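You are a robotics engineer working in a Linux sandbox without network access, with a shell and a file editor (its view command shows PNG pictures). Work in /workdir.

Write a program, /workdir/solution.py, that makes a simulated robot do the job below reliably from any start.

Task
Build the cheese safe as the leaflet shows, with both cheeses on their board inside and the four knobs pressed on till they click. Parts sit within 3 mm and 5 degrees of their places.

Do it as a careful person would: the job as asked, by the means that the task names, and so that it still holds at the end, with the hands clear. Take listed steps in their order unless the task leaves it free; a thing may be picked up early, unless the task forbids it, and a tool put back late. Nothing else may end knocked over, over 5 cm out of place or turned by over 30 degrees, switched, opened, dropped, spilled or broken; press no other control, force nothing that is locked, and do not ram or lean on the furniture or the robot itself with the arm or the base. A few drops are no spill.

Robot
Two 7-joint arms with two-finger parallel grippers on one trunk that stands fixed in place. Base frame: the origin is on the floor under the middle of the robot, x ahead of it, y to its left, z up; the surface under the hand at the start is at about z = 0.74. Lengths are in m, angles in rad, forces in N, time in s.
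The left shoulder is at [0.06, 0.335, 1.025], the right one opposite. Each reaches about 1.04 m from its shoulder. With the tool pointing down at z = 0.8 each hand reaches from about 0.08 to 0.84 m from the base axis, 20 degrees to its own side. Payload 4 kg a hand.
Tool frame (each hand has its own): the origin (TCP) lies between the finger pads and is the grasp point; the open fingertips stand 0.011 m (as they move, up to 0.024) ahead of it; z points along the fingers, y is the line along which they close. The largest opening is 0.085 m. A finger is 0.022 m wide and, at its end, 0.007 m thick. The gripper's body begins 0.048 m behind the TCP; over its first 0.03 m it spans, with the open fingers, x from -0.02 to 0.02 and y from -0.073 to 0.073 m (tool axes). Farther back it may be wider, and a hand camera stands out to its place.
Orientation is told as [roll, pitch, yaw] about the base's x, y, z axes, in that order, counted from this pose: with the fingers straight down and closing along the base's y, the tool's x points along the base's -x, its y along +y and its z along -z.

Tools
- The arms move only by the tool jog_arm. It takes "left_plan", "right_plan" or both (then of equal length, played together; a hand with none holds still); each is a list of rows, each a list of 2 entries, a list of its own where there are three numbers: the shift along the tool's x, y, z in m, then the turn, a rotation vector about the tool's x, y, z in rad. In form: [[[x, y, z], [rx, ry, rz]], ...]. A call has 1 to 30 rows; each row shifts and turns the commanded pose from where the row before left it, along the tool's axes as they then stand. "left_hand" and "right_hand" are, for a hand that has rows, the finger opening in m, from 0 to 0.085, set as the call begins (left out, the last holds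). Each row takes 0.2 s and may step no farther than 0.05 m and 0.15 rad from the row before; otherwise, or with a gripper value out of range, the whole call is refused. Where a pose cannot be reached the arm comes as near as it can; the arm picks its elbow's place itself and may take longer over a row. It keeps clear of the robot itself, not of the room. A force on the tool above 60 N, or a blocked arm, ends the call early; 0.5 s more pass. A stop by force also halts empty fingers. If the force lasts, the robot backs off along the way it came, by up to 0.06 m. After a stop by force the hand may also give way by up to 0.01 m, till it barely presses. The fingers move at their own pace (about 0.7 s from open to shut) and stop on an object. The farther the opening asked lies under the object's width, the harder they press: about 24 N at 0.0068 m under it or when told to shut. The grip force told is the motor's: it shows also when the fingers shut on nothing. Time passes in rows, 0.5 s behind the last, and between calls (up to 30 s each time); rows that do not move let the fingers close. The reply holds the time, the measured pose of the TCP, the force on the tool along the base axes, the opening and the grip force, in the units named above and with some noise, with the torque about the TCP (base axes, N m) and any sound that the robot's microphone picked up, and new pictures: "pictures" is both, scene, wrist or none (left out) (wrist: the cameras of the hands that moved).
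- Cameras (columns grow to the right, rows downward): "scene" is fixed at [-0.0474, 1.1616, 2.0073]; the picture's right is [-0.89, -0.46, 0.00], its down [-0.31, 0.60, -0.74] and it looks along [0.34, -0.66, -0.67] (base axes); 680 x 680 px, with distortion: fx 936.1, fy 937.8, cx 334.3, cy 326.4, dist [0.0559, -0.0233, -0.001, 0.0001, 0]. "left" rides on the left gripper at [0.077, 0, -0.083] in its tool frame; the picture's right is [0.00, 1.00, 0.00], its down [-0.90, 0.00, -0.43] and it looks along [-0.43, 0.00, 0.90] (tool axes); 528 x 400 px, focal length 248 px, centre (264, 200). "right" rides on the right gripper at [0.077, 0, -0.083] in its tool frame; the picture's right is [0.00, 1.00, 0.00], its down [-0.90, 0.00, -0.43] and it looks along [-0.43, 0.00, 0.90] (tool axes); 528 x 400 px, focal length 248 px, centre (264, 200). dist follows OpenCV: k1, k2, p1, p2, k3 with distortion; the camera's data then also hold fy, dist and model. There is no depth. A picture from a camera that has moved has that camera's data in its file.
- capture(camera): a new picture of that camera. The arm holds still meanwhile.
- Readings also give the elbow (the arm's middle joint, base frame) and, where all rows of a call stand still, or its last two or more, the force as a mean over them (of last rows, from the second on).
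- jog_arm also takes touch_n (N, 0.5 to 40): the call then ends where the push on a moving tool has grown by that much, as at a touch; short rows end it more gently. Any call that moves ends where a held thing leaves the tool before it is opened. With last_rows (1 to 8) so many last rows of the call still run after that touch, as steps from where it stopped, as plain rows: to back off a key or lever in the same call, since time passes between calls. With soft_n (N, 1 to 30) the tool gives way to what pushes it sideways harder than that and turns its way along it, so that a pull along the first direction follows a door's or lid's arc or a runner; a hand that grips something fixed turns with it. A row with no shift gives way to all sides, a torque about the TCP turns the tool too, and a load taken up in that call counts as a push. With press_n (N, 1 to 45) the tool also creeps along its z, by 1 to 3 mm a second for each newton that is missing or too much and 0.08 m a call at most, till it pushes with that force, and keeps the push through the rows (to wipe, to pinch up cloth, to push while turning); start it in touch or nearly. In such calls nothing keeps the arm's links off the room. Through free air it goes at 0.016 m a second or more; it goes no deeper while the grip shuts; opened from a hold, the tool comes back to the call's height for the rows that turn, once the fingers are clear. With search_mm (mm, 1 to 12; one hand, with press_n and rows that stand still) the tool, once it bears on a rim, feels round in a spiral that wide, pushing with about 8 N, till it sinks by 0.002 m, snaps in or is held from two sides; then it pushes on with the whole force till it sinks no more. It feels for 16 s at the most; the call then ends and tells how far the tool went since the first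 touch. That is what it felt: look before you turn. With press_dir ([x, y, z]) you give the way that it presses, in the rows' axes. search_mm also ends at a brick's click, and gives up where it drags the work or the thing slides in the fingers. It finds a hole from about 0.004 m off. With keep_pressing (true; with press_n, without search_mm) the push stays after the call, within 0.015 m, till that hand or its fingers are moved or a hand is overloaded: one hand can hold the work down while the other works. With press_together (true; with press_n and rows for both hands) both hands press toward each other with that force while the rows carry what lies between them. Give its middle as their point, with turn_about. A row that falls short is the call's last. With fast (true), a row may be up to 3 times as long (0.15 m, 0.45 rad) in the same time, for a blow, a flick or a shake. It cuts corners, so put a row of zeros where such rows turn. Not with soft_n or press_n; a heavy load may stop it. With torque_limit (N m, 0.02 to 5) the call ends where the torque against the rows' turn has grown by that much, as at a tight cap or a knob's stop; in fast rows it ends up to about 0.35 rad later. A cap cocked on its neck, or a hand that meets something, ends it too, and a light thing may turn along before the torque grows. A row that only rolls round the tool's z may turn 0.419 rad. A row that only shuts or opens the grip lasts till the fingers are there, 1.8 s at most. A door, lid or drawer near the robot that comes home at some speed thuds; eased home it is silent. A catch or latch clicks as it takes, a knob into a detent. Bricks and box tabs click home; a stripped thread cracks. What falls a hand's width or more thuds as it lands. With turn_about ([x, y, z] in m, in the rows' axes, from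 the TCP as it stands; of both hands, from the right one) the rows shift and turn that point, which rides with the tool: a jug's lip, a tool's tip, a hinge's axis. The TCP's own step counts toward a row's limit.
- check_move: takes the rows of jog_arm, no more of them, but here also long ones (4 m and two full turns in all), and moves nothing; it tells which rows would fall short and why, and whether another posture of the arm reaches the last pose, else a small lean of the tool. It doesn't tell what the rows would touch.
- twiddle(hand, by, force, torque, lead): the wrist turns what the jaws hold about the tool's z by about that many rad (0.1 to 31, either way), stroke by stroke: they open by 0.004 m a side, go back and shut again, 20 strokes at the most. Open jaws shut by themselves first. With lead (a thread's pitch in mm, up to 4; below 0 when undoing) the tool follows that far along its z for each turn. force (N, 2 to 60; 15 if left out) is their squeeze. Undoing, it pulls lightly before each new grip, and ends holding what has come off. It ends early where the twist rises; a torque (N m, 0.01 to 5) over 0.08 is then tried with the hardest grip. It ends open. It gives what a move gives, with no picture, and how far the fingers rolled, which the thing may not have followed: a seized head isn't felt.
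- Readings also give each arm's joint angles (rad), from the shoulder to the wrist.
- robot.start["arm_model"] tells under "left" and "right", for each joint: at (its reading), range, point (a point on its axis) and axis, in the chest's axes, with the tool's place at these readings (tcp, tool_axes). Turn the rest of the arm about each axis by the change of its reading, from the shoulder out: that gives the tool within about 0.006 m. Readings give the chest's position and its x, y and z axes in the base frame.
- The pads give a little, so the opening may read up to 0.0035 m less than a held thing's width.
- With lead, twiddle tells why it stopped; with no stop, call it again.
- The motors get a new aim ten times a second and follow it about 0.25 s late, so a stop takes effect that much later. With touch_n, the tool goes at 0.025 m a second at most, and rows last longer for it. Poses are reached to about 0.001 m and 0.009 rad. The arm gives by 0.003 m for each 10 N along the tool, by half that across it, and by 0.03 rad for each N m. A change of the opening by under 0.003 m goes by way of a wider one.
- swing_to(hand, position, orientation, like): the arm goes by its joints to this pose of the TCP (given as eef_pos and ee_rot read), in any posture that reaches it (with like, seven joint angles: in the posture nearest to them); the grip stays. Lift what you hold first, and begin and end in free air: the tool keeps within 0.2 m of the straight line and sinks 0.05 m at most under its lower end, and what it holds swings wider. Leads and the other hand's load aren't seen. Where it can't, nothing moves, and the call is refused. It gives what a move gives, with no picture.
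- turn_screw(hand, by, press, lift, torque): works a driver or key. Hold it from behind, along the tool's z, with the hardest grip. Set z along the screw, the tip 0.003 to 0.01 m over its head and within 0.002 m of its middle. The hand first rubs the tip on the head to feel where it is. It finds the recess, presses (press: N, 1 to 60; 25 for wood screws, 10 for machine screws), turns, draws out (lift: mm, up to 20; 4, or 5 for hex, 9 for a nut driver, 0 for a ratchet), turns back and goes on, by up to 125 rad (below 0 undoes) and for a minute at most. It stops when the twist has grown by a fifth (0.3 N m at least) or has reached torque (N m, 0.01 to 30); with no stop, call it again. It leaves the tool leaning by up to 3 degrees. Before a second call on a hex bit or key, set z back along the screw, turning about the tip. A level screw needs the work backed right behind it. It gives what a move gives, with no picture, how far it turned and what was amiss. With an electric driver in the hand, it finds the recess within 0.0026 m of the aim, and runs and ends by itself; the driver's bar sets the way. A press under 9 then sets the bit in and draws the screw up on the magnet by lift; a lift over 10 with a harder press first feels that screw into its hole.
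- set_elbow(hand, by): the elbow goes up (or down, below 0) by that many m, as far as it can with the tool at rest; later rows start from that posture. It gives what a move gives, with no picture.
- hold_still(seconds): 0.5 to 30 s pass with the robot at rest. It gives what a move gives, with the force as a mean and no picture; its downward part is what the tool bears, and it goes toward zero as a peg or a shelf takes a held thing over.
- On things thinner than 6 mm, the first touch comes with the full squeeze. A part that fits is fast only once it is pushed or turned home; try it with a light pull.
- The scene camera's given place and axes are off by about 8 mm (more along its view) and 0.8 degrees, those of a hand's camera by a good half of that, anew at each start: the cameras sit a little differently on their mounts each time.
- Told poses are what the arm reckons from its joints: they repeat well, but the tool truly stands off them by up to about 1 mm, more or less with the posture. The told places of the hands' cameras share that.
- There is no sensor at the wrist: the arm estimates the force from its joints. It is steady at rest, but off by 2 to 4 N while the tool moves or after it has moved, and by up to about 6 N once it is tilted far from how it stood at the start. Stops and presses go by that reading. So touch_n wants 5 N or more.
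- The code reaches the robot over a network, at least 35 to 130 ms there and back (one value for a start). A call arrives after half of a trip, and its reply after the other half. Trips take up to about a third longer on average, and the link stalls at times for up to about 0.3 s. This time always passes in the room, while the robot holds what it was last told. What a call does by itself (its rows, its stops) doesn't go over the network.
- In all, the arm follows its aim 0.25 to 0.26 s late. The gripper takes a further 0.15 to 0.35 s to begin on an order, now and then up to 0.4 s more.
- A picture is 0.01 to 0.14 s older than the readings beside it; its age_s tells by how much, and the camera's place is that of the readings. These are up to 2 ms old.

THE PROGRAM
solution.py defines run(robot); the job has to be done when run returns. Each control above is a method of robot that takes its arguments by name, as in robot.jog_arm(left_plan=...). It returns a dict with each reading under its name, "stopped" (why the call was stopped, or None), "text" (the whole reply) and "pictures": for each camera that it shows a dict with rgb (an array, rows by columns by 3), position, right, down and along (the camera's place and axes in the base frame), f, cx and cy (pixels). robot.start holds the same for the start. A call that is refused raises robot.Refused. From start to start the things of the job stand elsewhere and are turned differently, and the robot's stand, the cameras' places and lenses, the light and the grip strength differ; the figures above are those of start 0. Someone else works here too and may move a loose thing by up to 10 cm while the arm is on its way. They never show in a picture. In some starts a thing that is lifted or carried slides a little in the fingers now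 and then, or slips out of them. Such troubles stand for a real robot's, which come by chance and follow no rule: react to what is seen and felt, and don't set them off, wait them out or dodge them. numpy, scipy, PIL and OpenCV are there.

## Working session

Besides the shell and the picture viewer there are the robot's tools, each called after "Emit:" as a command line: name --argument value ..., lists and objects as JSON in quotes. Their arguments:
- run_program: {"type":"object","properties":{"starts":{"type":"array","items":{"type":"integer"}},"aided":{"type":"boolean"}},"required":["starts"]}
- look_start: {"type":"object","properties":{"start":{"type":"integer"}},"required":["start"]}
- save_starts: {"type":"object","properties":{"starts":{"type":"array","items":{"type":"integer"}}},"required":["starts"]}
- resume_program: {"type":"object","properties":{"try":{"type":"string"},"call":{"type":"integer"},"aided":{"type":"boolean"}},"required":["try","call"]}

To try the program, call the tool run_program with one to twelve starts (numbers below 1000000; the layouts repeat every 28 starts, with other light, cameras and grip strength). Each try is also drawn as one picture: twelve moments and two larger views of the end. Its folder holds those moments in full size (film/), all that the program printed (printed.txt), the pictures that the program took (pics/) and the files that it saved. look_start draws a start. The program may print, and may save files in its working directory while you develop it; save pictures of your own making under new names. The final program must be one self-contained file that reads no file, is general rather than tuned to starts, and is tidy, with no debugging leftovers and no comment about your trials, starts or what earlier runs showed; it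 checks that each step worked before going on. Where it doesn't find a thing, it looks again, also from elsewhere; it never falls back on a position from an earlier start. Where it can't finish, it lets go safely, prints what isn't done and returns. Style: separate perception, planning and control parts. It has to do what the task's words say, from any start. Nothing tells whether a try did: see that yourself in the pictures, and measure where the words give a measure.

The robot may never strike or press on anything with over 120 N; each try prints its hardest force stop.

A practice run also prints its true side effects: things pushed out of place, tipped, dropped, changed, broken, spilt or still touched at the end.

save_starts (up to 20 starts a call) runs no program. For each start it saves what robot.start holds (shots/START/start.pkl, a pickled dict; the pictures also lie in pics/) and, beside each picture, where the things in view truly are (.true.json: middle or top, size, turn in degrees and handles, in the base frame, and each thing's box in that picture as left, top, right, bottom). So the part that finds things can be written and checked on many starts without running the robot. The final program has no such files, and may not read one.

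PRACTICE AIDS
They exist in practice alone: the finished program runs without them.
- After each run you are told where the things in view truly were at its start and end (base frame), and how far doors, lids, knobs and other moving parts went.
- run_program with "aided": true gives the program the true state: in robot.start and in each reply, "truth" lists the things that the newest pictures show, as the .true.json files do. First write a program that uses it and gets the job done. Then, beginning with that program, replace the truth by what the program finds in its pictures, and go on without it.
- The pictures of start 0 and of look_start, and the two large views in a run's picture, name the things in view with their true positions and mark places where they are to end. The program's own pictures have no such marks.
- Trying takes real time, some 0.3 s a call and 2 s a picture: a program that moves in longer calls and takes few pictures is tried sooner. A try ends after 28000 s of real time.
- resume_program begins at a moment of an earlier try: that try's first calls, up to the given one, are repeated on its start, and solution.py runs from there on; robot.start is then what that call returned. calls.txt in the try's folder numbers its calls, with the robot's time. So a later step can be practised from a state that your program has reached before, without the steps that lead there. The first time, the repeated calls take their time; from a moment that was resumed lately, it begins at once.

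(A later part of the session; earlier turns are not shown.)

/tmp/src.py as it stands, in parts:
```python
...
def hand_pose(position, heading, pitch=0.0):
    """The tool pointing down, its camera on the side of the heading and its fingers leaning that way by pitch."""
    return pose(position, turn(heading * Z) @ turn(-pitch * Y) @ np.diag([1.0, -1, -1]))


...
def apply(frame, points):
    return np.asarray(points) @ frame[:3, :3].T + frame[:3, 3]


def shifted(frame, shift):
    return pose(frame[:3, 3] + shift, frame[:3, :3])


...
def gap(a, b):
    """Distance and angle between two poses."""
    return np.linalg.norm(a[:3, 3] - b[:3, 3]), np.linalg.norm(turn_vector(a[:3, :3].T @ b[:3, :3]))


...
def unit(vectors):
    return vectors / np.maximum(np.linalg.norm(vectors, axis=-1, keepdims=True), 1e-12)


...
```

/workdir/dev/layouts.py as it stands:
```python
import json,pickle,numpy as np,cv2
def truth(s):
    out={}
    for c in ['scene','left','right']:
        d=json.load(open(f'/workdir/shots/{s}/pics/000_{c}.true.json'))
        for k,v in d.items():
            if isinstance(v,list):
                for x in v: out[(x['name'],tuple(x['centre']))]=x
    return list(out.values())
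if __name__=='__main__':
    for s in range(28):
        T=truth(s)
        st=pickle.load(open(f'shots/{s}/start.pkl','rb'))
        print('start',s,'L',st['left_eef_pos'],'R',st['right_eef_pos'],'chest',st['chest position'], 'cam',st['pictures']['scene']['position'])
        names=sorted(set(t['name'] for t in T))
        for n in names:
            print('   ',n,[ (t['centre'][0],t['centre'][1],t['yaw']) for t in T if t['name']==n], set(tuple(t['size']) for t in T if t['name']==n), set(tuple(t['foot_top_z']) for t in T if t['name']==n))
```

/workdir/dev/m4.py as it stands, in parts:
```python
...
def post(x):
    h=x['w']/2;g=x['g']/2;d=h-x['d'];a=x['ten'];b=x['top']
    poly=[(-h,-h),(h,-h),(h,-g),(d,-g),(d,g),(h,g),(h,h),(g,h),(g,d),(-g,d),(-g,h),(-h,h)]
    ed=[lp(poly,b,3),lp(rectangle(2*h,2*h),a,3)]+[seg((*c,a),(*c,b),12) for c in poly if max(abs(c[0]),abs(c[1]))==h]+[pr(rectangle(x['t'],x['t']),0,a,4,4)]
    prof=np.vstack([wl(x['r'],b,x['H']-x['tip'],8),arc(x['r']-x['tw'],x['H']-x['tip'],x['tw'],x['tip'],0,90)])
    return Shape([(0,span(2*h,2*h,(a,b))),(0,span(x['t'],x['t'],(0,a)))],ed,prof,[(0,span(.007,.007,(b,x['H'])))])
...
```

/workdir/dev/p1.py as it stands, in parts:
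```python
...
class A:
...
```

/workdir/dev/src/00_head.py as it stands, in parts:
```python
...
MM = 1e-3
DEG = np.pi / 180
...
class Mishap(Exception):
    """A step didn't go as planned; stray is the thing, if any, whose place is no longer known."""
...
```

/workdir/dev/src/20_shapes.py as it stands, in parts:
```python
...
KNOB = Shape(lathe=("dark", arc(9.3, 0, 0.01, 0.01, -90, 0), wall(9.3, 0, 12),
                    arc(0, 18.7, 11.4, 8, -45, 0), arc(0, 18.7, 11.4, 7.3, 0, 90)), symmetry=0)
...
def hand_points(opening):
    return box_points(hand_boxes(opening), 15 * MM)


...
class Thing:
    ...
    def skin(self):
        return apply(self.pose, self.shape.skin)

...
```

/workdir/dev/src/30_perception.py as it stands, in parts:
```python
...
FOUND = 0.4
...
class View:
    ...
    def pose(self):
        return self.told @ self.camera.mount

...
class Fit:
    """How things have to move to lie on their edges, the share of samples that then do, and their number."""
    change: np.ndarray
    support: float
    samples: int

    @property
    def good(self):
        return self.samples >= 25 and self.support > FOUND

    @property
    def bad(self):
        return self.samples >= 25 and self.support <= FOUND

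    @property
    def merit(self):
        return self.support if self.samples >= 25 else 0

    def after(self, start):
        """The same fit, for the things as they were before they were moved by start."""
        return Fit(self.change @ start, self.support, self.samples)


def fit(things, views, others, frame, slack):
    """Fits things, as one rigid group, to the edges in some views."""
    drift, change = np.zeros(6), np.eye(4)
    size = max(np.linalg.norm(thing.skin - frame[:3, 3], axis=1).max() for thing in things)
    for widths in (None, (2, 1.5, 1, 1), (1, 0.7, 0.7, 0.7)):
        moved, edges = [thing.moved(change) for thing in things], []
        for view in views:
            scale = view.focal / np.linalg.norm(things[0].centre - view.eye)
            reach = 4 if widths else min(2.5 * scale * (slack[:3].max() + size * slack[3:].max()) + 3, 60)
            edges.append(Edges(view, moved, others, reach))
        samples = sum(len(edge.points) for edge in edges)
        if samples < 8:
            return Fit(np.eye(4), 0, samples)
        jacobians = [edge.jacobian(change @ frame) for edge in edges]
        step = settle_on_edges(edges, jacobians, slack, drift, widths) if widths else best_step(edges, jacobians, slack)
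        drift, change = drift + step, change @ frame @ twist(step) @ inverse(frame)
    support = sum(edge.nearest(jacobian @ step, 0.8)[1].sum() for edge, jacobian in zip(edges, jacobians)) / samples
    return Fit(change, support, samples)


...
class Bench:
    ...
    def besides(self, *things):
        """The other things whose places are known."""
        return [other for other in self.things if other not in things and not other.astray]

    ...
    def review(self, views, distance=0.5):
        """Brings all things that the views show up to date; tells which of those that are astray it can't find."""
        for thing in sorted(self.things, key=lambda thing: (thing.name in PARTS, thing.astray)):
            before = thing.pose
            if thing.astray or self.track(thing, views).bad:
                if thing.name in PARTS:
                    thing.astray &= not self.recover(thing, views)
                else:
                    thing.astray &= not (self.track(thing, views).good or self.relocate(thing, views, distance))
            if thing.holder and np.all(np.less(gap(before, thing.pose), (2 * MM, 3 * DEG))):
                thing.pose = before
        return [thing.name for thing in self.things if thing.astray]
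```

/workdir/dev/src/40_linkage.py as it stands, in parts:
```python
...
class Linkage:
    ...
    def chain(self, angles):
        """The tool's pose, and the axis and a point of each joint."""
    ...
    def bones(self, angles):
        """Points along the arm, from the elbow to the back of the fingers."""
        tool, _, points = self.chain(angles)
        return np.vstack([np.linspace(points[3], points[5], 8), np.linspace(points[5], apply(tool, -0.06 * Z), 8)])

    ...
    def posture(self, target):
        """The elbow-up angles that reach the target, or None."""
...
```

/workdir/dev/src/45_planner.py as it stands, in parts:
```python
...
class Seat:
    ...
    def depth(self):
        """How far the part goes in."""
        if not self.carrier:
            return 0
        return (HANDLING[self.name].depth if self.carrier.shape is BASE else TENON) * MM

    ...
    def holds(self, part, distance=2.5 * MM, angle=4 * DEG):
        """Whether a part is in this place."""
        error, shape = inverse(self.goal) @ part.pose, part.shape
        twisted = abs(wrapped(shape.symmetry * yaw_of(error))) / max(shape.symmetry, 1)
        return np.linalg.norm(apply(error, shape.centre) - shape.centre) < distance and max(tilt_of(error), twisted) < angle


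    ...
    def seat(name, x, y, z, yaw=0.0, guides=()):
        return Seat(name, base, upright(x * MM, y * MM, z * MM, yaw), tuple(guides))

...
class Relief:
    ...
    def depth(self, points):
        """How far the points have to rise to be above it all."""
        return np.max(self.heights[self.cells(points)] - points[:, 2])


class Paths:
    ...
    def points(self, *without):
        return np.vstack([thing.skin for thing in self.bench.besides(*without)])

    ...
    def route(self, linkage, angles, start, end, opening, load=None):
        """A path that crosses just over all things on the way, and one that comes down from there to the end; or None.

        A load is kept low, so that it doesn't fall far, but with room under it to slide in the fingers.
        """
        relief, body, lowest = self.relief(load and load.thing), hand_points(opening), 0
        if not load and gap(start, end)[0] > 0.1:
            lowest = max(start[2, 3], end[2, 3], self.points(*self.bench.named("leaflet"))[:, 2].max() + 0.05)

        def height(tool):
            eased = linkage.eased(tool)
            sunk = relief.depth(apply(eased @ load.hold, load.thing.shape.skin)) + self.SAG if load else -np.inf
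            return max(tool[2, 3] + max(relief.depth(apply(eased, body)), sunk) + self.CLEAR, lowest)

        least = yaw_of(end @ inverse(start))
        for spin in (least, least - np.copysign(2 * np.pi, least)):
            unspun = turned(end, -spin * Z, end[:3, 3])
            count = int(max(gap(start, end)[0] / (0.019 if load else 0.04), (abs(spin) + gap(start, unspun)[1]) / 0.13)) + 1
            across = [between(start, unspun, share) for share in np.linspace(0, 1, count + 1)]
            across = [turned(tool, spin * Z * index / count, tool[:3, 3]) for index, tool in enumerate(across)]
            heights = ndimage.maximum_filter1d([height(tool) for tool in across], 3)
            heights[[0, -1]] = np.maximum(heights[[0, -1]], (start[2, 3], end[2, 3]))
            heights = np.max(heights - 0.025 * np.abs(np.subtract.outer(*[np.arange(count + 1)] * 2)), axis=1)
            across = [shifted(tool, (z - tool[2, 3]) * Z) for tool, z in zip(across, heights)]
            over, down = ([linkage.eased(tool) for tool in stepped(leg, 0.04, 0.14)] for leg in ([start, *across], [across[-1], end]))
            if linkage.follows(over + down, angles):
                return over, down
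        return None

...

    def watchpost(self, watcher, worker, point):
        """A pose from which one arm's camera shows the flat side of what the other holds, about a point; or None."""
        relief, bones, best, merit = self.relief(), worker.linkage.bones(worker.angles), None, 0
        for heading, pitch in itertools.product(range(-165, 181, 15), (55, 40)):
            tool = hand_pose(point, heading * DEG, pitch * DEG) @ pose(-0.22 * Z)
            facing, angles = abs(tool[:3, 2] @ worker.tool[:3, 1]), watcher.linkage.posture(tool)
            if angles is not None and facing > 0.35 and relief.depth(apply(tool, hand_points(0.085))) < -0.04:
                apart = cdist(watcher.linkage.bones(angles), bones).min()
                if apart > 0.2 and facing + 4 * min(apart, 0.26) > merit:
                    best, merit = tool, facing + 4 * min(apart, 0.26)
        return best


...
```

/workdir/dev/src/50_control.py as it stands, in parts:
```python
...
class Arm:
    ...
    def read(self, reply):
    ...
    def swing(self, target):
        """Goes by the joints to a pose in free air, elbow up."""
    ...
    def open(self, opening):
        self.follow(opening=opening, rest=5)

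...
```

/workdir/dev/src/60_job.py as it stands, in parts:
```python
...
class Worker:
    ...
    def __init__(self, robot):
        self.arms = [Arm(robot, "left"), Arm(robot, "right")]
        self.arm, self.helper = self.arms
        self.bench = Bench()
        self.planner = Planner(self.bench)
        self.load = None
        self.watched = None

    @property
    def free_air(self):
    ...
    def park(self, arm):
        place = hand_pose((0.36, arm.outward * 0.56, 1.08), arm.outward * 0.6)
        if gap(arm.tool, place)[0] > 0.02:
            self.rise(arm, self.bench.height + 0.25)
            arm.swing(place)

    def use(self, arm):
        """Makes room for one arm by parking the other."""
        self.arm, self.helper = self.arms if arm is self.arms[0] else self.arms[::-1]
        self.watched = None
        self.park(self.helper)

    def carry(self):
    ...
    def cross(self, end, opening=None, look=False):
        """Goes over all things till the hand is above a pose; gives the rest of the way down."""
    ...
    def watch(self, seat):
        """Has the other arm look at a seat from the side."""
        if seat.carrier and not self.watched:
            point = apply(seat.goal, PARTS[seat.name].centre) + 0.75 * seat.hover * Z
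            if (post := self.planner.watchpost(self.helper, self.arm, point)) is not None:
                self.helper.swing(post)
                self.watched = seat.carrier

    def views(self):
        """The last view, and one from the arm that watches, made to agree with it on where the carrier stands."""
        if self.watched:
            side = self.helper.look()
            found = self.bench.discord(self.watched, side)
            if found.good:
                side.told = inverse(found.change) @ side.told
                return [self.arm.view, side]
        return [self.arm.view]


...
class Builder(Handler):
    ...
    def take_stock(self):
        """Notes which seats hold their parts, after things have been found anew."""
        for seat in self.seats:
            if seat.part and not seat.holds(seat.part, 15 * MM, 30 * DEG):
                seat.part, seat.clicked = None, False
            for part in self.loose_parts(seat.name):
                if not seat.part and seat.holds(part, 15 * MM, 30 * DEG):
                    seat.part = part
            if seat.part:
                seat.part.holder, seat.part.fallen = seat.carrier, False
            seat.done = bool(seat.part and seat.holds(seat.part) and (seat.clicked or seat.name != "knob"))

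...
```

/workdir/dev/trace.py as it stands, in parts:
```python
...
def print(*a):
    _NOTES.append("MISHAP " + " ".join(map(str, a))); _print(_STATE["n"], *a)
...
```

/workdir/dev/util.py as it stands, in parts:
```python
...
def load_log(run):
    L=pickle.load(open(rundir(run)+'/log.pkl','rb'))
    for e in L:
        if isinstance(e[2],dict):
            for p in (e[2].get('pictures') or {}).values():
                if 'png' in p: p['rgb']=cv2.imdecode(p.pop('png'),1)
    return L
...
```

View /workdir/runs/024_start57/film.png

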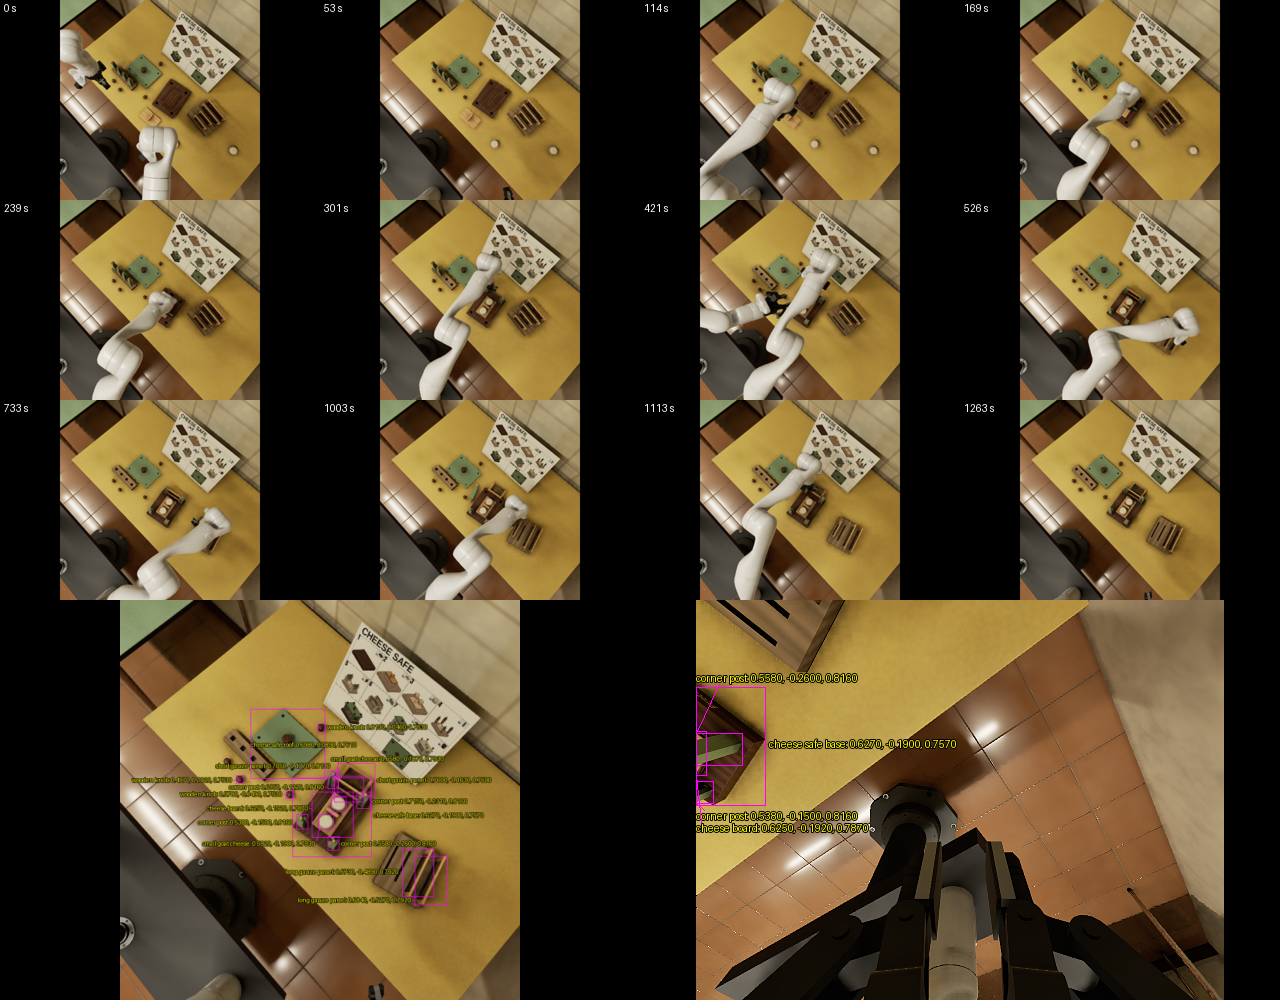

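```bash
cd /workdir; ls runs/024_start57 runs/024_start57/film; grep -v "^     " runs/024_start57/notes.txt | sed -n '/^150 /,/^200 /p' | cut -c1-170
```

```text
runs/024_start57:
calls.txt
film
film.png
fits.pkl
log.pkl
notes.txt
pics
printed.txt
solution.py

runs/024_start57/film:
00_0s.png
01_53s.png
02_114s.png
03_169s.png
04_239s.png
05_301s.png
06_421s.png
07_526s.png
08_733s.png
09_1003s.png
10_1113s.png
11_1263s.png
150 jog r t439 r5 p[0.7056, -0.1766, 0.85] F[1.9, -0.2, 1.1] w0.0219 g0.0 q3 -0.36 _hand=0.022  
151 jog r t440 r5 p[0.7054, -0.1766, 0.9146] F[1.0, 1.5, -0.6] w0.0219 g0.1 q3 -0.37 wrist  
152 jog l t441 r1 p[0.5315, -0.1277, 1.0271] F[0.9, -0.3, -0.5] w0.0359 g0.1 q3 -0.01 wrist  
PLAN short panel right pitch 0 cost 0.05h68
153 swi l t448 r0 p[0.36, 0.56, 1.0802] F[-1.2, 0.1, 0.1] w0.0359 g0.1 q3 0.04   
154 jog r t449 r4 p[0.705, -0.1762, 0.9881] F[1.9, 0.4, 0.3] w0.0219 g0.2 q3 -0.36   
155 swi r t451 r0 p[0.7344, -0.4029, 0.9897] F[1.3, -0.9, 0.9] w0.0219 g0.0 q3 0.01   
156 jog r t453 r1 p[0.7337, -0.4038, 0.988] F[0.6, -0.1, 0.8] w0.0219 g0.1 q3 0.01 _hand=0.022  
157 jog r t458 r4 p[0.7336, -0.4038, 0.8834] F[2.5, -0.2, 1.9] w0.0219 g0.0 q3 0.00 uch_n=12 wrist  
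158 jog r t459 r1 p[0.7337, -0.4047, 0.8647] F[0.6, 0.1, 1.0] w0.0219 g0.0 q3 -0.00   
159 jog r t461 r2 p[0.7335, -0.4041, 0.8284] F[1.8, 0.4, 0.8] w0.0219 g0.1 q3 -0.01 uch_n=10 wrist  
160 jog r t464 r6 p[0.7336, -0.4041, 0.8288] F[1.6, 0.6, 0.6] w0.0057 g23.0 q3 -0.01 _hand=0  
161 jog r t465 r6 p[0.734, -0.404, 0.8534] F[1.1, 0.5, -0.2] w0.0057 g23.1 q3 -0.01   
162 jog r t469 r18 p[0.5465, -0.2054, 1.0005] F[1.6, 0.3, 0.4] w0.0057 g23.4 q3 -0.14 wrist  
163 REFUSED it found no way there; nothing moved
MISHAP the left arm refused a move: it found no way there; nothing moved; trying again
164 jog r t470 r2 p[0.5466, -0.2056, 1.0058] F[0.9, 0.7, 0.2] w0.0057 g22.7 q3 -0.14   
165 jog r t472 r4 p[0.5465, -0.2054, 1.001] F[1.9, 0.8, 0.7] w0.0057 g22.4 q3 -0.14 wrist  
166 REFUSED it found no way there; nothing moved
MISHAP the left arm refused a move: it found no way there; nothing moved; trying again
167 jog r t473 r2 p[0.5467, -0.2054, 1.0055] F[1.9, 0.6, -0.9] w0.0057 g23.0 q3 -0.15   
168 jog r t474 r4 p[0.5461, -0.2054, 1.0008] F[1.1, 0.7, 0.6] w0.0057 g22.7 q3 -0.14 wrist  
169 REFUSED it found no way there; nothing moved
MISHAP the left arm refused a move: it found no way there; nothing moved; trying again
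170 jog r t476 r2 p[0.5463, -0.2056, 1.0057] F[1.6, 0.7, 0.7] w0.0057 g22.8 q3 -0.14   
171 jog r t480 r17 p[0.6945, -0.3988, 0.8847] F[1.0, 0.8, -0.1] w0.0057 g22.5 q3 -0.02 wrist  
172 swi l t488 r0 p[0.538, -0.3082, 0.9411] F[2.1, -0.8, 0.6] w0.0359 g0.2 q3 0.01   
173 jog l t489 r1 p[0.5383, -0.308, 0.9414] F[1.6, -0.2, 1.8] w0.0359 g0.2 q3 0.01 wrist  
174 jog r t491 r3 p[0.6945, -0.3982, 0.8585] F[0.3, 0.4, 1.1] w0.0057 g22.8 q3 -0.02 uch_n=8 wrist  
175 jog l t492 r1 p[0.5383, -0.308, 0.9413] F[0.7, -0.5, -0.2] w0.0359 g0.0 q3 0.01 wrist  
176 jog r t494 r3 p[0.695, -0.3983, 0.8471] F[1.3, 0.7, 1.3] w0.0057 g22.8 q3 -0.02 uch_n=8 wrist  
177 jog l t495 r1 p[0.5383, -0.308, 0.9414] F[1.2, 0.0, -0.8] w0.0359 g0.1 q3 0.01 wrist  
178 jog r t497 r3 p[0.695, -0.3981, 0.8289] F[0.8, -0.4, 2.3] w0.0057 g22.9 q3 -0.03 uch_n=7 stopped in row 2 (right hand): TOUCH 
179 jog r t498 r1 p[0.6952, -0.3981, 0.8289] F[0.8, -0.6, 2.2] w0.0057 g23.1 q3 -0.03 wrist  
180 jog l t499 r1 p[0.5383, -0.308, 0.9414] F[0.7, 1.9, 2.5] w0.0359 g0.0 q3 0.01 wrist  
INSERT short panel off [0.1 0.2 0.6]
181 jog r t501 r5 p[0.6952, -0.3981, 0.8289] F[1.4, -0.3, 1.6] w0.0219 g0.0 q3 -0.03 _hand=0.022  
182 jog r t503 r5 p[0.6947, -0.3979, 0.8933] F[2.0, 0.8, 0.2] w0.0219 g0.1 q3 -0.03 wrist  
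MISHAP the short panel can't be put in; looking again
183 jog l t504 r3 p[0.5382, -0.3081, 0.9881] F[0.6, -1.6, 1.3] w0.0359 g0.0 q3 -0.07   
184 swi l t509 r0 p[0.3599, 0.5604, 1.0804] F[-0.6, 0.7, 1.4] w0.0359 g0.0 q3 0.05   
185 jog r t514 r14 p[0.7442, -0.3977, 0.9384] F[1.3, 0.0, 1.4] w0.0853 g0.2 q3 0.23 _hand=0.085  
186 jog r t515 r2 p[0.7442, -0.3977, 0.9386] F[1.6, -0.3, 1.6] w0.0853 g0.0 q3 0.23 uch_n=12 wrist  
187 jog r t519 r18 p[0.6735, -0.3528, 0.9394] F[1.3, 0.7, 0.6] w0.0853 g0.1 q3 -0.17 _hand=0.085  
188 jog r t520 r2 p[0.6734, -0.3527, 0.9385] F[0.8, 0.7, 1.0] w0.0853 g0.1 q3 -0.17 uch_n=12 wrist  
189 jog r t526 r30 p[0.6735, -0.4376, 0.8893] F[0.3, 1.5, 0.2] w0.0853 g0.0 q3 0.72 _hand=0.085  
190 jog r t528 r3 p[0.6727, -0.4431, 0.9383] F[1.9, 0.5, 1.0] w0.0853 g0.2 q3 0.78 _hand=0.085  
191 jog r t529 r2 p[0.6727, -0.4432, 0.9382] F[1.5, 0.7, 1.2] w0.0853 g0.1 q3 0.78 uch_n=12 wrist  
FOUND short panel True [ 0.694 -0.398  0.792] tilt 0 fallen False holder panel rack
PLAN short panel right pitch 0 cost 0.05h68
192 jog r t534 r3 p[0.6732, -0.4432, 0.9883] F[0.5, 1.1, 0.5] w0.0853 g0.1 q3 0.78   
193 swi r t543 r0 p[0.694, -0.3989, 0.9892] F[0.8, -0.2, 1.3] w0.0853 g0.0 q3 -0.01   
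194 jog r t545 r1 p[0.694, -0.3989, 0.9889] F[0.9, -0.2, 1.2] w0.0219 g0.0 q3 -0.01 _hand=0.022  
195 jog r t550 r4 p[0.6936, -0.3996, 0.8845] F[1.6, 0.0, 1.6] w0.0219 g0.0 q3 -0.02 uch_n=12 wrist  
MISHAP the panel rack isn't where it was; looking again
196 jog r t554 r16 p[0.8034, -0.4074, 0.9389] F[0.5, -0.3, 0.5] w0.0853 g0.1 q3 0.19 _hand=0.085  
197 jog r t555 r2 p[0.8033, -0.4075, 0.9392] F[0.2, 0.1, 0.4] w0.0853 g0.0 q3 0.19 uch_n=12 wrist  
198 jog r t559 r19 p[0.732, -0.3622, 0.9389] F[1.7, 1.0, 0.4] w0.0853 g0.1 q3 -0.12 _hand=0.085  
199 jog r t560 r2 p[0.732, -0.3625, 0.9386] F[2.2, 0.4, 0.7] w0.0853 g0.0 q3 -0.12 uch_n=12 wrist  
200 jog r t567 r30 p[0.7312, -0.4475, 0.8876] F[1.0, 0.4, -0.1] w0.0853 g0.0 q3 0.52 _hand=0.085  
```

```bash
cd /workdir/dev; cat > q1.py <<'E'
from util import *
import sys
L=load_log(sys.argv[1]);a,b=int(sys.argv[2]),int(sys.argv[3]);keys=sys.argv[4:]
for e in L:
    if a<=e[3]<=b and isinstance(e[2],dict) and e[2].get('truth') and e[2].get('pictures'):
        tr=e[2]['truth'];tr=tr['things'] if isinstance(tr,dict) else tr
        print(e[3],' | '.join(f"{t['name'].split()[0][:5]} {np.round(np.array(t['centre'])*1e3).astype(int).tolist()} y{t['yaw']:.0f} t{t['tilt']}" for t in tr if any(k in t['name'] for k in keys)))
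E
python q1.py 024_start57 300 346 post short; sed -n '/^242 /,/^262 /p' ../runs/024_start64/notes.txt | cut -c1-190
```

```text
300 corne [538, -150, 816] y-79 t0 | corne [558, -260, 816] y10 t0 | corne [715, -232, 816] y100 t0 | corne [696, -122, 816] y-171 t0 | short [705, -177, 813] y100 t0 | short [659, -416, 792] y-168 t0
302 corne [538, -150, 816] y-79 t0 | corne [558, -260, 816] y10 t0 | corne [715, -232, 816] y100 t0 | corne [696, -122, 816] y-171 t0 | short [705, -177, 813] y100 t0 | short [653, -412, 792] y-165 t0
306 corne [538, -150, 816] y-79 t0 | corne [558, -260, 816] y10 t0 | corne [715, -232, 816] y100 t0 | corne [696, -122, 816] y-171 t0 | short [705, -177, 813] y100 t0 | short [653, -412, 792] y-165 t0
310 corne [538, -150, 816] y-79 t0 | corne [558, -260, 816] y10 t0 | corne [715, -232, 816] y100 t0 | corne [696, -122, 816] y-171 t0 | short [705, -177, 813] y100 t0 | short [653, -412, 792] y-165 t0
312 corne [538, -150, 816] y-79 t0 | corne [558, -260, 816] y10 t0 | corne [715, -232, 816] y100 t0 | corne [696, -122, 816] y-171 t0 | short [705, -177, 813] y100 t0 | short [653, -412, 792] y-165 t0
314 corne [538, -150, 816] y-79 t0 | corne [558, -260, 816] y10 t0 | corne [715, -232, 816] y100 t0 | corne [696, -122, 816] y-171 t0 | short [705, -177, 813] y100 t0 | short [653, -412, 792] y-165 t0
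316 corne [538, -150, 816] y-79 t0 | corne [558, -260, 816] y10 t0 | corne [715, -232, 816] y100 t0 | corne [696, -122, 816] y-171 t0 | short [705, -177, 813] y100 t0 | short [653, -412, 792] y-165 t0
319 corne [538, -150, 816] y-79 t0 | corne [558, -260, 816] y10 t0 | corne [715, -232, 816] y100 t0 | corne [696, -122, 816] y-171 t0 | short [705, -177, 813] y100 t0 | short [653, -412, 792] y-165 t0
321 corne [538, -150, 816] y-79 t0 | corne [558, -260, 816] y10 t0 | corne [715, -232, 816] y100 t0 | corne [696, -122, 816] y-171 t0 | short [705, -177, 813] y100 t0 | short [653, -412, 792] y-165 t0
323 corne [538, -150, 816] y-79 t0 | corne [558, -260, 816] y10 t0 | corne [715, -232, 816] y100 t0 | corne [696, -122, 816] y-171 t0 | short [705, -177, 813] y100 t0 | short [653, -412, 792] y-165 t0
325 corne [538, -150, 816] y-79 t0 | corne [558, -260, 816] y10 t0 | corne [715, -232, 816] y100 t0 | corne [696, -122, 816] y-171 t0 | short [705, -177, 813] y100 t0 | short [653, -412, 792] y-165 t0
327 corne [538, -150, 816] y-79 t0 | corne [558, -260, 816] y10 t0 | corne [715, -232, 816] y100 t0 | corne [696, -122, 816] y-171 t0 | short [705, -177, 813] y100 t0 | short [653, -412, 792] y-165 t0
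329 corne [538, -150, 816] y-79 t0 | corne [558, -260, 816] y10 t0 | corne [715, -232, 816] y100 t0 | corne [696, -122, 816] y-171 t0 | short [705, -177, 813] y100 t0 | short [653, -412, 792] y-165 t0
332 corne [538, -150, 816] y-79 t0 | corne [558, -260, 816] y10 t0 | corne [649, -314, 751] y-123 t90 | corne [638, -68, 751] y113 t90 | short [705, -176, 963] y100 t1 | short [653, -412, 792] y-165 t0
334 corne [538, -150, 816] y-79 t0 | corne [558, -260, 816] y10 t0 | corne [649, -314, 751] y-123 t90 | corne [638, -68, 751] y113 t90 | short [705, -176, 963] y100 t1 | short [653, -412, 792] y-165 t0
335 corne [538, -150, 816] y-79 t0 | corne [558, -260, 816] y10 t0 | corne [649, -314, 751] y-123 t90 | corne [638, -68, 751] y113 t90 | short [707, -176, 931] y103 t0 | short [653, -412, 792] y-165 t0
336 corne [538, -150, 816] y-79 t0 | corne [558, -260, 816] y10 t0 | corne [649, -314, 751] y-123 t90 | corne [638, -68, 751] y113 t90 | short [707, -176, 931] y103 t0 | short [653, -412, 792] y-165 t0
337 corne [538, -150, 816] y-79 t0 | corne [558, -260, 816] y10 t0 | corne [649, -314, 751] y-123 t90 | corne [638, -68, 751] y113 t90 | short [707, -176, 905] y103 t1 | short [653, -412, 792] y-165 t0
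338 corne [538, -150, 816] y-79 t0 | corne [558, -260, 816] y10 t0 | corne [649, -314, 751] y-123 t90 | corne [638, -68, 751] y113 t90 | short [707, -176, 905] y103 t1 | short [653, -412, 792] y-165 t0
339 corne [538, -150, 816] y-79 t0 | corne [558, -260, 816] y10 t0 | corne [649, -314, 751] y-123 t90 | corne [638, -68, 751] y113 t90 | short [707, -176, 893] y103 t1 | short [653, -412, 792] y-165 t0
340 corne [538, -150, 816] y-79 t0 | corne [558, -260, 816] y10 t0 | corne [649, -314, 751] y-123 t90 | corne [638, -68, 751] y113 t90 | short [707, -176, 893] y103 t1 | short [653, -412, 792] y-165 t0
342 corne [538, -150, 816] y-79 t0 | corne [558, -260, 816] y10 t0 | corne [649, -314, 751] y-123 t90 | corne [638, -68, 751] y113 t90 | short [708, -176, 813] y103 t0 | short [653, -412, 792] y-165 t0
343 corne [538, -150, 816] y-79 t0 | corne [558, -260, 816] y10 t0 | corne [649, -314, 751] y-123 t90 | corne [638, -68, 751] y113 t90 | short [708, -176, 813] y103 t0 | short [653, -412, 792] y-165 t0
345 corne [538, -150, 816] y-79 t0 | corne [558, -260, 816] y10 t0 | corne [649, -314, 751] y-123 t90 | corne [638, -68, 751] y113 t90 | short [734, -171, 770] y110 t73 | short [653, -412, 792] y-165 t0
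346 corne [538, -150, 816] y-79 t0 | corne [558, -260, 816] y10 t0 | corne [649, -314, 751] y-123 t90 | corne [638, -68, 751] y113 t90 | short [760, -163, 759] y100 t68 | short [653, -412, 792] y-165 t0
242 jog r t658 r3 p[0.7263, -0.0767, 0.8978] F[-0.7, -0.8, 1.8] w0.0224 g34.8 q3 0.15 uch_n=7 stopped in row 1 (right hand): TOUCH ['heard: snap']
INSERT knob off [0.7 0.1 3.9]
243 jog r t661 r5 p[0.7263, -0.0767, 0.8978] F[-1.0, -0.6, 1.2] w0.0449 g0.1 q3 0.15 _hand=0.045  
244 jog r t662 r4 p[0.7257, -0.0772, 0.9525] F[-0.8, 1.0, 0.5] w0.0449 g0.0 q3 0.15 wrist  
     fit knob+0 v1 0.94/24 d[-0.6 -0.5  0.2] r[ 1. -1. -0.]
     fit knob+0 v1 0.97/25 d[-0.4 -0.4  1.4] r[ 0. -2. -0.]
MISHAP the knob needs a closer look; looking again
245 jog r t664 r4 p[0.7805, -0.077, 0.9415] F[-0.2, 0.4, -0.5] w0.0847 g0.0 q3 0.10 _hand=0.085  
246 jog r t665 r2 p[0.7803, -0.0771, 0.941] F[-0.5, 0.2, -0.4] w0.0847 g0.0 q3 0.10 uch_n=12 wrist  
247 jog r t670 r20 p[0.7093, -0.0314, 0.941] F[-1.5, 1.4, -0.2] w0.0847 g0.0 q3 -0.15 _hand=0.085  
248 jog r t671 r2 p[0.7094, -0.0318, 0.9407] F[-1.6, 1.3, -0.3] w0.0847 g0.1 q3 -0.15 uch_n=12 wrist  
249 jog r t678 r30 p[0.7092, -0.1138, 0.9325] F[-1.2, 0.7, 0.0] w0.0847 g0.1 q3 0.29 _hand=0.085  
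250 jog r t679 r4 p[0.7096, -0.1224, 0.9414] F[-1.7, 1.3, -0.2] w0.0847 g0.2 q3 0.34 _hand=0.085  
251 jog r t680 r2 p[0.7093, -0.1221, 0.9407] F[-1.3, 0.8, -0.6] w0.0847 g0.1 q3 0.34 uch_n=12 wrist  
FOUND knob True [ 0.73  -0.077  0.884] tilt 0 fallen False holder base
PLAN knob left pitch 35 cost 1.20h18
252 jog r t691 r3 p[0.709, -0.1224, 0.9909] F[0.1, -0.2, -1.5] w0.0847 g0.0 q3 0.34   
253 swi r t698 r0 p[0.36, -0.5599, 1.0799] F[-0.8, 0.6, -1.3] w0.0847 g0.1 q3 0.05   
254 jog l t703 r18 p[0.8092, 0.1936, 1.0771] F[-3.4, 1.9, -0.7] w0.0451 g0.0 q3 -0.27 _hand=0.045  
255 jog l t715 r8 p[0.8096, 0.1954, 0.8092] F[-1.9, 1.6, 0.0] w0.0451 g0.0 q3 -0.19 uch_n=12 wrist  
     fit knob+0 v1 0.87/16 d[-1.5 -3.  -0.1] r[ 0. -0.  0.]
     fit knob+0 v1 0.88/16 d[-1.6 -3.1 -0.1] r[ 0. -0.  0.]
256 jog l t716 r1 p[0.8094, 0.1959, 0.7893] F[-2.1, 2.8, 1.2] w0.0451 g0.0 q3 -0.17   
257 jog l t717 r2 p[0.8093, 0.1962, 0.7666] F[-1.9, 1.5, 0.4] w0.0451 g0.1 q3 -0.16 uch_n=10 wrist  
     fit knob+0 v1 0.68/16 d[-1.  -2.8  0. ] r[ 0. -0. -0.]
     fit knob+0 v1 0.69/16 d[-1.  -2.9  0. ] r[ 0.  0. -0.]
258 jog l t718 r2 p[0.8086, 0.1931, 0.7712] F[0.1, 1.3, 0.8] w0.0451 g0.2 q3 -0.18   
259 jog l t721 r6 p[0.8086, 0.1931, 0.7713] F[-0.8, 1.1, 1.1] w0.0224 g34.7 q3 -0.18 _hand=0  
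260 jog l t723 r6 p[0.8082, 0.1933, 0.7965] F[-1.5, 1.3, -0.6] w0.0224 g34.6 q3 -0.20   
261 jog l t728 r26 p[0.7253, -0.2304, 0.9453] F[-2.7, 0.9, -1.0] w0.0224 g34.6 q3 -0.33 wrist  
     TRUE [-2. -1.  1.] tilt 0
MISHAP the left arm was stopped on its way; trying again
262 jog l t729 r2 p[0.7257, -0.2303, 0.9507] F[-0.1, 0.8, -0.3] w0.0224 g34.8 q3 -0.33   
```

```bash
cd /workdir/dev; cat > q2.py <<'E'
from lib import *
from p1 import A
for run in ['024_start57','024_start75','024_start64','024_start71']:
    L=load_log(run);st=L[0][2];arms={s:A(st,s) for s in('left','right')};last=st;seen=set()
    for name,kw,o,n in L[1:]:
        if name=='swing_to':
            side=kw['hand'];other='left' if side=='right' else 'right'
            like=np.array(kw['like']);t=arms[side].linkage.chain(like)[0]
            if -t[2,2]<0.8 or isinstance(o,str):
                ob=arms[other].linkage.bones(np.array(last[other+'_joint angles']));q0=np.array(last[side+'_joint angles'])
                d=[cdist(arms[side].linkage.bones(q0+(like-q0)*s),ob).min() for s in np.linspace(0,1,21)]
                pts=np.array([arms[side].linkage.chain(q0+(like-q0)*s)[0][:3,3] for s in np.linspace(0,1,21)])
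                u=unit(pts[-1]-pts[0]);off=np.linalg.norm(np.cross(pts-pts[0],u),axis=1).max()
                key=(tuple(np.round(kw['position'],2)),isinstance(o,str))
                if key not in seen: print(run[-2:],n,side[0],'REF' if isinstance(o,str) else 'ok ',np.round(kw['position'],2),'dir',t[:3,2].round(2),'q',like.round(1),f'apart {d[-1]:.2f} min {min(d):.2f} off {off:.2f} sink {min(pts[0,2],pts[-1,2])-pts[:,2].min():.2f}')
                seen.add(key)
        if isinstance(o,dict): last=o
E
python q2.py
```

```text
57 137 l ok  [ 0.53 -0.13  1.03] dir [ 0.79 -0.21 -0.57] q [ 1.   0.5  0.   1.7  1.4  0.6 -1.9] apart 0.23 min 0.22 off 0.19 sink 0.00
57 163 l REF [ 0.37 -0.25  1.03] dir [ 0.79  0.21 -0.57] q [ 1.5  1.   0.   0.8  0.9  1.6 -1.8] apart 0.23 min 0.11 off 0.22 sink 0.00
57 172 l ok  [ 0.54 -0.31  0.94] dir [ 0.71 -0.41 -0.57] q [ 1.1  0.9  0.   1.3  1.4  0.5 -1.8] apart 0.23 min 0.23 off 0.28 sink 0.00
57 221 l ok  [ 0.62 -0.25  0.94] dir [ 0.21 -0.79 -0.57] q [ 0.6  0.9  0.   1.2 -1.3  0.6  1.7] apart 0.23 min 0.23 off 0.17 sink 0.00
57 285 l ok  [ 0.61 -0.24  0.94] dir [ 0.21 -0.79 -0.57] q [ 0.6  0.9  0.   1.3 -1.3  0.6  1.7] apart 0.23 min 0.23 off 0.16 sink 0.00
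57 333 l ok  [ 0.55 -0.09  1.03] dir [ 0.71 -0.41 -0.57] q [ 0.8  0.4  0.   1.9  1.9  0.3 -2.1] apart 0.23 min 0.23 off 0.23 sink 0.00
57 368 l ok  [0.61 0.2  0.94] dir [ 0.14 -0.71 -0.69] q [-0.2  0.7  0.   1.6 -0.9  1.1 -2.3] apart 0.21 min 0.21 off 0.03 sink 0.00
57 391 r ok  [0.6  0.03 0.94] dir [ 0.13  0.71 -0.69] q [ 0.3  0.7  0.   1.6 -1.1  0.8  0.6] apart 0.21 min 0.21 off 0.09 sink 0.00
75 132 l ok  [ 0.53 -0.07  1.03] dir [ 0.21 -0.79 -0.57] q [ 0.4  0.5  0.   1.8 -1.3  0.8  1.9] apart 0.23 min 0.23 off 0.09 sink 0.00
75 155 l ok  [0.5  0.09 1.03] dir [ 0.21 -0.79 -0.57] q [-0.   0.3  0.   2.  -1.2  1.   2.1] apart 0.23 min 0.23 off 0.04 sink 0.00
75 177 l ok  [ 0.44 -0.15  1.03] dir [ 0.82 -0.   -0.57] q [ 1.3  0.6  0.   1.6  1.1  1.1 -1.9] apart 0.22 min 0.18 off 0.16 sink 0.00
75 199 l REF [ 0.33 -0.22  1.03] dir [ 0.79  0.21 -0.57] q [ 1.5  0.8  0.   1.   0.9  1.6 -1.9] apart 0.23 min 0.09 off 0.20 sink 0.00
75 208 l ok  [ 0.62 -0.24  0.94] dir [ 0.58 -0.58 -0.57] q [ 0.8  0.8  0.   1.4 -0.2 -0.1  0.2] apart 0.24 min 0.24 off 0.22 sink 0.00
75 247 l ok  [ 0.33 -0.22  1.03] dir [ 0.79  0.21 -0.57] q [ 1.5  0.8  0.   1.   0.9  1.6 -1.9] apart 0.23 min 0.10 off 0.20 sink 0.00
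75 262 r REF [ 0.36 -0.56  1.08] dir [ 0. -0. -1.] q [-0.7  0.2  0.   1.6 -0.   1.4  0.1] apart 0.25 min 0.23 off 0.05 sink 0.00
64 129 l ok  [0.67 0.1  1.03] dir [-0.   -0.82 -0.57] q [-0.   0.8  0.   1.  -1.   1.4  1.9] apart 0.23 min 0.23 off 0.06 sink 0.00
64 152 l ok  [ 0.67 -0.06  1.03] dir [ 0.   -0.82 -0.57] q [ 0.2  0.9  0.   1.  -1.   1.2  1.7] apart 0.23 min 0.23 off 0.11 sink 0.00
64 174 l ok  [ 0.56 -0.11  1.03] dir [ 0.79 -0.21 -0.57] q [ 1.   0.5  0.   1.7  1.4  0.6 -1.8] apart 0.23 min 0.23 off 0.19 sink 0.00
64 199 l ok  [ 0.44 -0.16  1.03] dir [ 0.82 -0.   -0.57] q [ 1.3  0.6  0.   1.5  1.1  1.1 -1.9] apart 0.23 min 0.18 off 0.17 sink 0.00
64 264 r ok  [ 0.64 -0.39  1.03] dir [ 0.41  0.71 -0.57] q [-0.6  0.7  0.   1.4 -1.   1.3  2. ] apart 0.25 min 0.25 off 0.02 sink 0.00
71 129 l ok  [ 0.44 -0.14  1.03] dir [ 0.82 -0.   -0.57] q [ 1.3  0.6  0.   1.6  1.1  1.1 -2. ] apart 0.23 min 0.18 off 0.16 sink 0.00
71 154 l ok  [ 0.28 -0.13  1.03] dir [ 0.82 -0.   -0.57] q [ 1.6  0.5  0.   1.7  1.   1.3 -2.1] apart 0.23 min 0.14 off 0.16 sink 0.00
71 176 l ok  [0.54 0.1  1.03] dir [ 0.   -0.82 -0.57] q [-0.1  0.6  0.   1.6 -1.   1.3  2.1] apart 0.23 min 0.23 off 0.05 sink 0.00
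71 202 l ok  [ 0.54 -0.01  1.03] dir [ 0.   -0.82 -0.57] q [ 0.2  0.6  0.   1.6 -1.1  1.1  2. ] apart 0.23 min 0.23 off 0.07 sink 0.00
```

```bash
cd /workdir/dev; cp -r src src_v3; python - <<'E'
import re
def sub(f,a,b,n=1):
    s=open('src/'+f).read();assert s.count(a)>=1,(f,a);assert n!=1 or s.count(a)==1,(f,a,s.count(a));open('src/'+f,'w').write(s.replace(a,b))
P='45_planner.py';J='60_job.py';V='30_perception.py'
sub(P,"return np.vstack([thing.skin for thing in self.bench.besides(*without)])","return np.vstack([thing.skin for thing in self.bench.things if thing not in without])")
sub(P,"""        if not load and gap(start, end)[0] > 0.1:
""","""        if not load:
""")
sub(P,'''    def watchpost(self, watcher, worker, point):
        """A pose from which one arm's camera shows the flat side of what the other holds, about a point; or None."""
        relief, bones, best, merit = self.relief(), worker.linkage.bones(worker.angles), None, 0
        for heading, pitch in itertools.product(range(-165, 181, 15), (55, 40)):
            tool = hand_pose(point, heading * DEG, pitch * DEG) @ pose(-0.22 * Z)
            facing, angles = abs(tool[:3, 2] @ worker.tool[:3, 1]), watcher.linkage.posture(tool)
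            if angles is not None and facing > 0.35 and relief.depth(apply(tool, hand_points(0.085))) < -0.04:
                apart = cdist(watcher.linkage.bones(angles), bones).min()
                if apart > 0.2 and facing + 4 * min(apart, 0.26) > merit:
                    best, merit = tool, facing + 4 * min(apart, 0.26)
        return best
''','''    def watchposts(self, watcher, worker, point):
        """Poses from which one arm's camera shows the flat side of what the other holds about a point, the best first."""
        relief, bones, posts = self.relief(), worker.linkage.bones(worker.angles), []
        for heading, pitch, distance in itertools.product(range(-165, 181, 15), (55, 40), (0.22, 0.28)):
            tool = hand_pose(point, heading * DEG, pitch * DEG) @ pose(-distance * Z)
            facing = abs(tool[:3, 2] @ worker.tool[:3, 1])
            if facing > 0.3 and relief.depth(apply(tool, hand_points(0.085))) < -0.07:
                if (angles := watcher.linkage.posture(tool)) is not None:
                    way = np.linspace(watcher.angles, angles, 9)
                    apart = min(cdist(watcher.linkage.bones(step), bones).min() for step in way)
                    posts += [(facing + 4 * min(apart, 0.26) - 4 * distance, tool)] * int(apart > 0.19)
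        return [tool for _, tool in sorted(posts, key=lambda post: -post[0])]
''')
sub(J,'''            if (post := self.planner.watchpost(self.helper, self.arm, point)) is not None:
                self.helper.swing(post)
                self.watched = seat.carrier
''','''            for post in self.planner.watchposts(self.helper, self.arm, point)[:5]:
                with suppress(Mishap):
                    self.helper.swing(post)
                    self.watched = seat.carrier
                    return
''')
sub(J,'''        self.arm, self.helper = self.arms if arm is self.arms[0] else self.arms[::-1]
        self.watched = None
        self.park(self.helper)
''','''        if self.watched:
            self.park(self.helper)
        self.arm, self.helper = self.arms if arm is self.arms[0] else self.arms[::-1]
        self.watched = None
        self.park(self.helper)
''')
sub(J,'''                self.load = None
                raise Mishap(f"the {thing.name} fell out of the fingers", thing)
''','''                self.load = None
                thing.pose = shifted(thing.pose, (self.bench.height - thing.skin[:, 2].min()) * Z)
                raise Mishap(f"the {thing.name} fell out of the fingers", thing)
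''')
sub(J,'''        for seat in self.seats:
            if seat.part and not seat.holds(seat.part, 15 * MM, 30 * DEG):
''','''        for seat in self.seats:
            if seat.done and seat.holds(seat.part, 5 * MM, 6 * DEG):
                continue
            if seat.part and not seat.holds(seat.part, 15 * MM, 30 * DEG):
''')
sub(V,'''            before = thing.pose
            if thing.astray or''','''            before, trusted = thing.pose, not thing.astray
            if thing.astray or''')
sub(V,"if thing.holder and np.all(np.less(gap(before, thing.pose), (2 * MM, 3 * DEG))):","if trusted and thing.holder and np.all(np.less(gap(before, thing.pose), (5 * MM, 6 * DEG))):")
sub(V,'''    """How things have to move to lie on their edges, the share of samples that then do, and their number."""
    change: np.ndarray
    support: float
    samples: int

    @property
    def good(self):
        return self.samples >= 25 and self.support > FOUND

    @property
    def bad(self):
        return self.samples >= 25 and self.support <= FOUND

    @property
    def merit(self):
        return self.support if self.samples >= 25 else 0

    def after(self, start):
        """The same fit, for the things as they were before they were moved by start."""
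        return Fit(self.change @ start, self.support, self.samples)
''','''    """How things have to move to lie on their edges, the share of samples that then do, and their number.

    With too few samples in view a fit tells nothing: it is neither good nor bad.
    """
    change: np.ndarray
    support: float
    samples: int
    telling: bool = False

    @property
    def good(self):
        return self.telling and self.support > FOUND

    @property
    def bad(self):
        return self.telling and self.support <= FOUND

    @property
    def merit(self):
        return self.support * self.telling

    def after(self, start):
        """The same fit, for the things as they were before they were moved by start."""
        return replace(self, change=self.change @ start)
''')
sub(V,"    return Fit(change, support, samples)\n","    return Fit(change, support, samples, samples >= (14 if things[0].shape is KNOB else 25))\n")
E
sed -i 's/t=P.watchpost(\(.*\),th.centre-0.02\*Z)/W=[x for x in arms if x is not T.arm][0];W.angles=W.linkage.posture(hand_pose((0.36,W.outward*0.56,1.08),W.outward*0.6));t=(P.watchposts(W,T.arm,th.centre-0.02*Z) or [None])[0]/' p1.py; grep -n watchposts p1.py; export OMP_NUM_THREADS=1; (python p1.py $(seq 0 13) > /tmp/a.txt &  python p1.py $(seq 14 27) > /tmp/b.txt; wait); cat /tmp/a.txt /tmp/b.txt
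```

```text
47:            W=[x for x in arms if x is not T.arm][0];W.angles=W.linkage.posture(hand_pose((0.36,W.outward*0.56,1.08),W.outward*0.6));t=(P.watchposts(W,T.arm,th.centre-0.02*Z) or [None])[0]
0 br0 cr0 cr15s pr0 pr0 pl0 pl0 sr0w8 sr0w8 lr0w7 lr0w7 rl0 kl10 kl0 kl15 5s
1 br0 [-58. -16.] cr0 cr5 pr0 pr0 pr-5 pl0 sr0w6 sr0w7 lr0w8 lr0(0.8)w8 rr10 kr0 kr0 kr0 kl15 14s
2 br0 cr0 cr0 pr0 pr0 pr0 pr0 sr0w6 sr0w6 lr0w8 lr0w8 rr10 kr0 kl10 kl20s 5s
3 br0 cr0 cr5 pr0 pr0 pr0 pr0 sr0w8 sr0w8 lr0w8 lr0w8 rr5 kr0 kr5 kl15 7s
4 br0 cr0 cr0 pl0 pr0 pr0 pl0 sr0w8 sr0w7 lr0w8 lr0w8 rl0 kl0 kl5 kl5 7s
5 br0 cr0 cr0 pr0 pr0 pl0 pr0 sr0w7 sr0w6 lr0w8 lr0w8 rl0 kr0 kl0 kl0 kl0 16s
6 br0 cr0 cr15s pr0 pr0 pl0 pr0 sr0w8 sr0w8 lr0w8 lr0w8 rl5 kl5 kl20s kl30s(0.9) 3s
7 br0 cr0 cr10 pr0 pr0 pr0 pr0 sr0w7 sr0w8 lr0w8 lr0w8 rr10 kr0 kr-5 kr20s kl5 5s
8 br0 cr0 cr5 pr5 pr0 pr0 pr0 sr5w8 sr0w8 lr-15w8 lr0w8 rr10 kr15 kl35s(1.1) kl10 3s
9 br0 cr0 cr10 pr0 pr0 pr0 pr0 sr0w8 sr0w8 lr0w8 lr0w7 rr5 kl5 kr15 kl0 6s
10 br0 cr0 cr0 pr0 pr0 pr0 pr0 sr0w8 sr0w8 lr0w8 lr0w8 rr5 kl15 kl20s kl10 4s
11 bl0 cr0 cr0 pr0 pl0 pr0 pr0 sr0w8 sr0w7 lr0w8 lr0w8 rl0 kl0 kl0 kl0 kr-5 21s
12 br0 cr0 cr5 pr0 pr0 pr0 pl0 sr0w8 sr0w8 lr0w8 lr0w8 rr5 kl10 kr10 kl0 5s
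13 br0 cr0 cr0 pr0 pr0 pr0 pr0 sr0w8 sr0w8 lr0w7 lr0w8 rl5 kr15 kl15 kl0 5s
14 br0 cr0 cr0 pl0 pr0 pl0 pl0 sr5w8 sr0w6 lr0w8 lr0w8 rl0 kl0 kl5 kl10 8s
15 br5 cr0 cr0 pr0 pr0 pr5 pl0 sr0w8 sr0w7 lr0w8 lr0(1.0)w8 rl0 kl5 kl15 kl0 kl20s 8s
16 br0 cr0 cr0 pr0 pr0 pr0 pr0 sr0w7 sr0w6 lr0w8 lr0w8 rr5 kr10 kl10 kl10 6s
17 br0 [-77. -21.] cr5 cr15s pr0 pr0 pr0 pr0 sr0w7 sr0w7 lr0w8 lr0w8 rr5 kr10 kr15 kl15 kl0 13s
18 br0 cr0 cr15s pr0 pl10 pr-5 pl0 sr0w8 sr-10w8 lr-30s(0.8)w8 lr0w8 rl10 kl25s kl10 kl10 5s
19 br0 cr0 [panel rack [-43.  11.   0.]] cr25s pr0 pr0 pr0 pr0 sr0w8 sr0w8 lr0w7 lr0w6 rl5 kr5 kl0 kl10 kl0 13s
20 br0 cr0 cr0 pr0 pr0 pr0 pr0 sr0w8 sr0w8 lr0w6 lr0w6 rr0 kr25s kl5 kl25s kl20s 4s
21 br0 cr0 cr0 pr0 pr0 pr0 pr0 sr0w7 sr0w6 lr0w8 lr0w8 rr0 kr5 kl10 kl15 4s
22 br0 cr0 cr0 pr5 pr0 pl0 pr0 sr0w8 sr0w8 lr0w8 lr0w8 rl0 kr5 kl10 kl0 8s
23 br0 cr0 cr0 pr0 pr0 pl0 pl0 sr0w8 sr0w8 lr0w7 lr0w7 rl5 kr5 kl0 kl0 kl0 15s
24 br5 [-126.  -34.] cr0 cr5 pr0 pr0 pr0 pr0 sr0w7 sr0w7 lr0w8 lr0w8 rl15 kl30s(0.9) kl15 kl15 kl35(1.0) 8s
25 br0 cr0 cr0 pr0 pr0 pl0 pr0 sr0w8 sr0w8 lr0w8 lr5w8 rl5 kr0 kr5 kl0 6s
26 br0 cr0 cr35s(1.1) pr0 pr0 pr0 pr0 sr5w8 sr0w7 lr0w8 lr0w8 rl15 kr10 kl15 kl10 kl25 4s
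27 br0 cr0 cr0 pr0 pr0 pr0 pl0 sr0w8 sr0w8 lr0w8 lr0w8 rl0 kl10 kl15 kl0 7s
```

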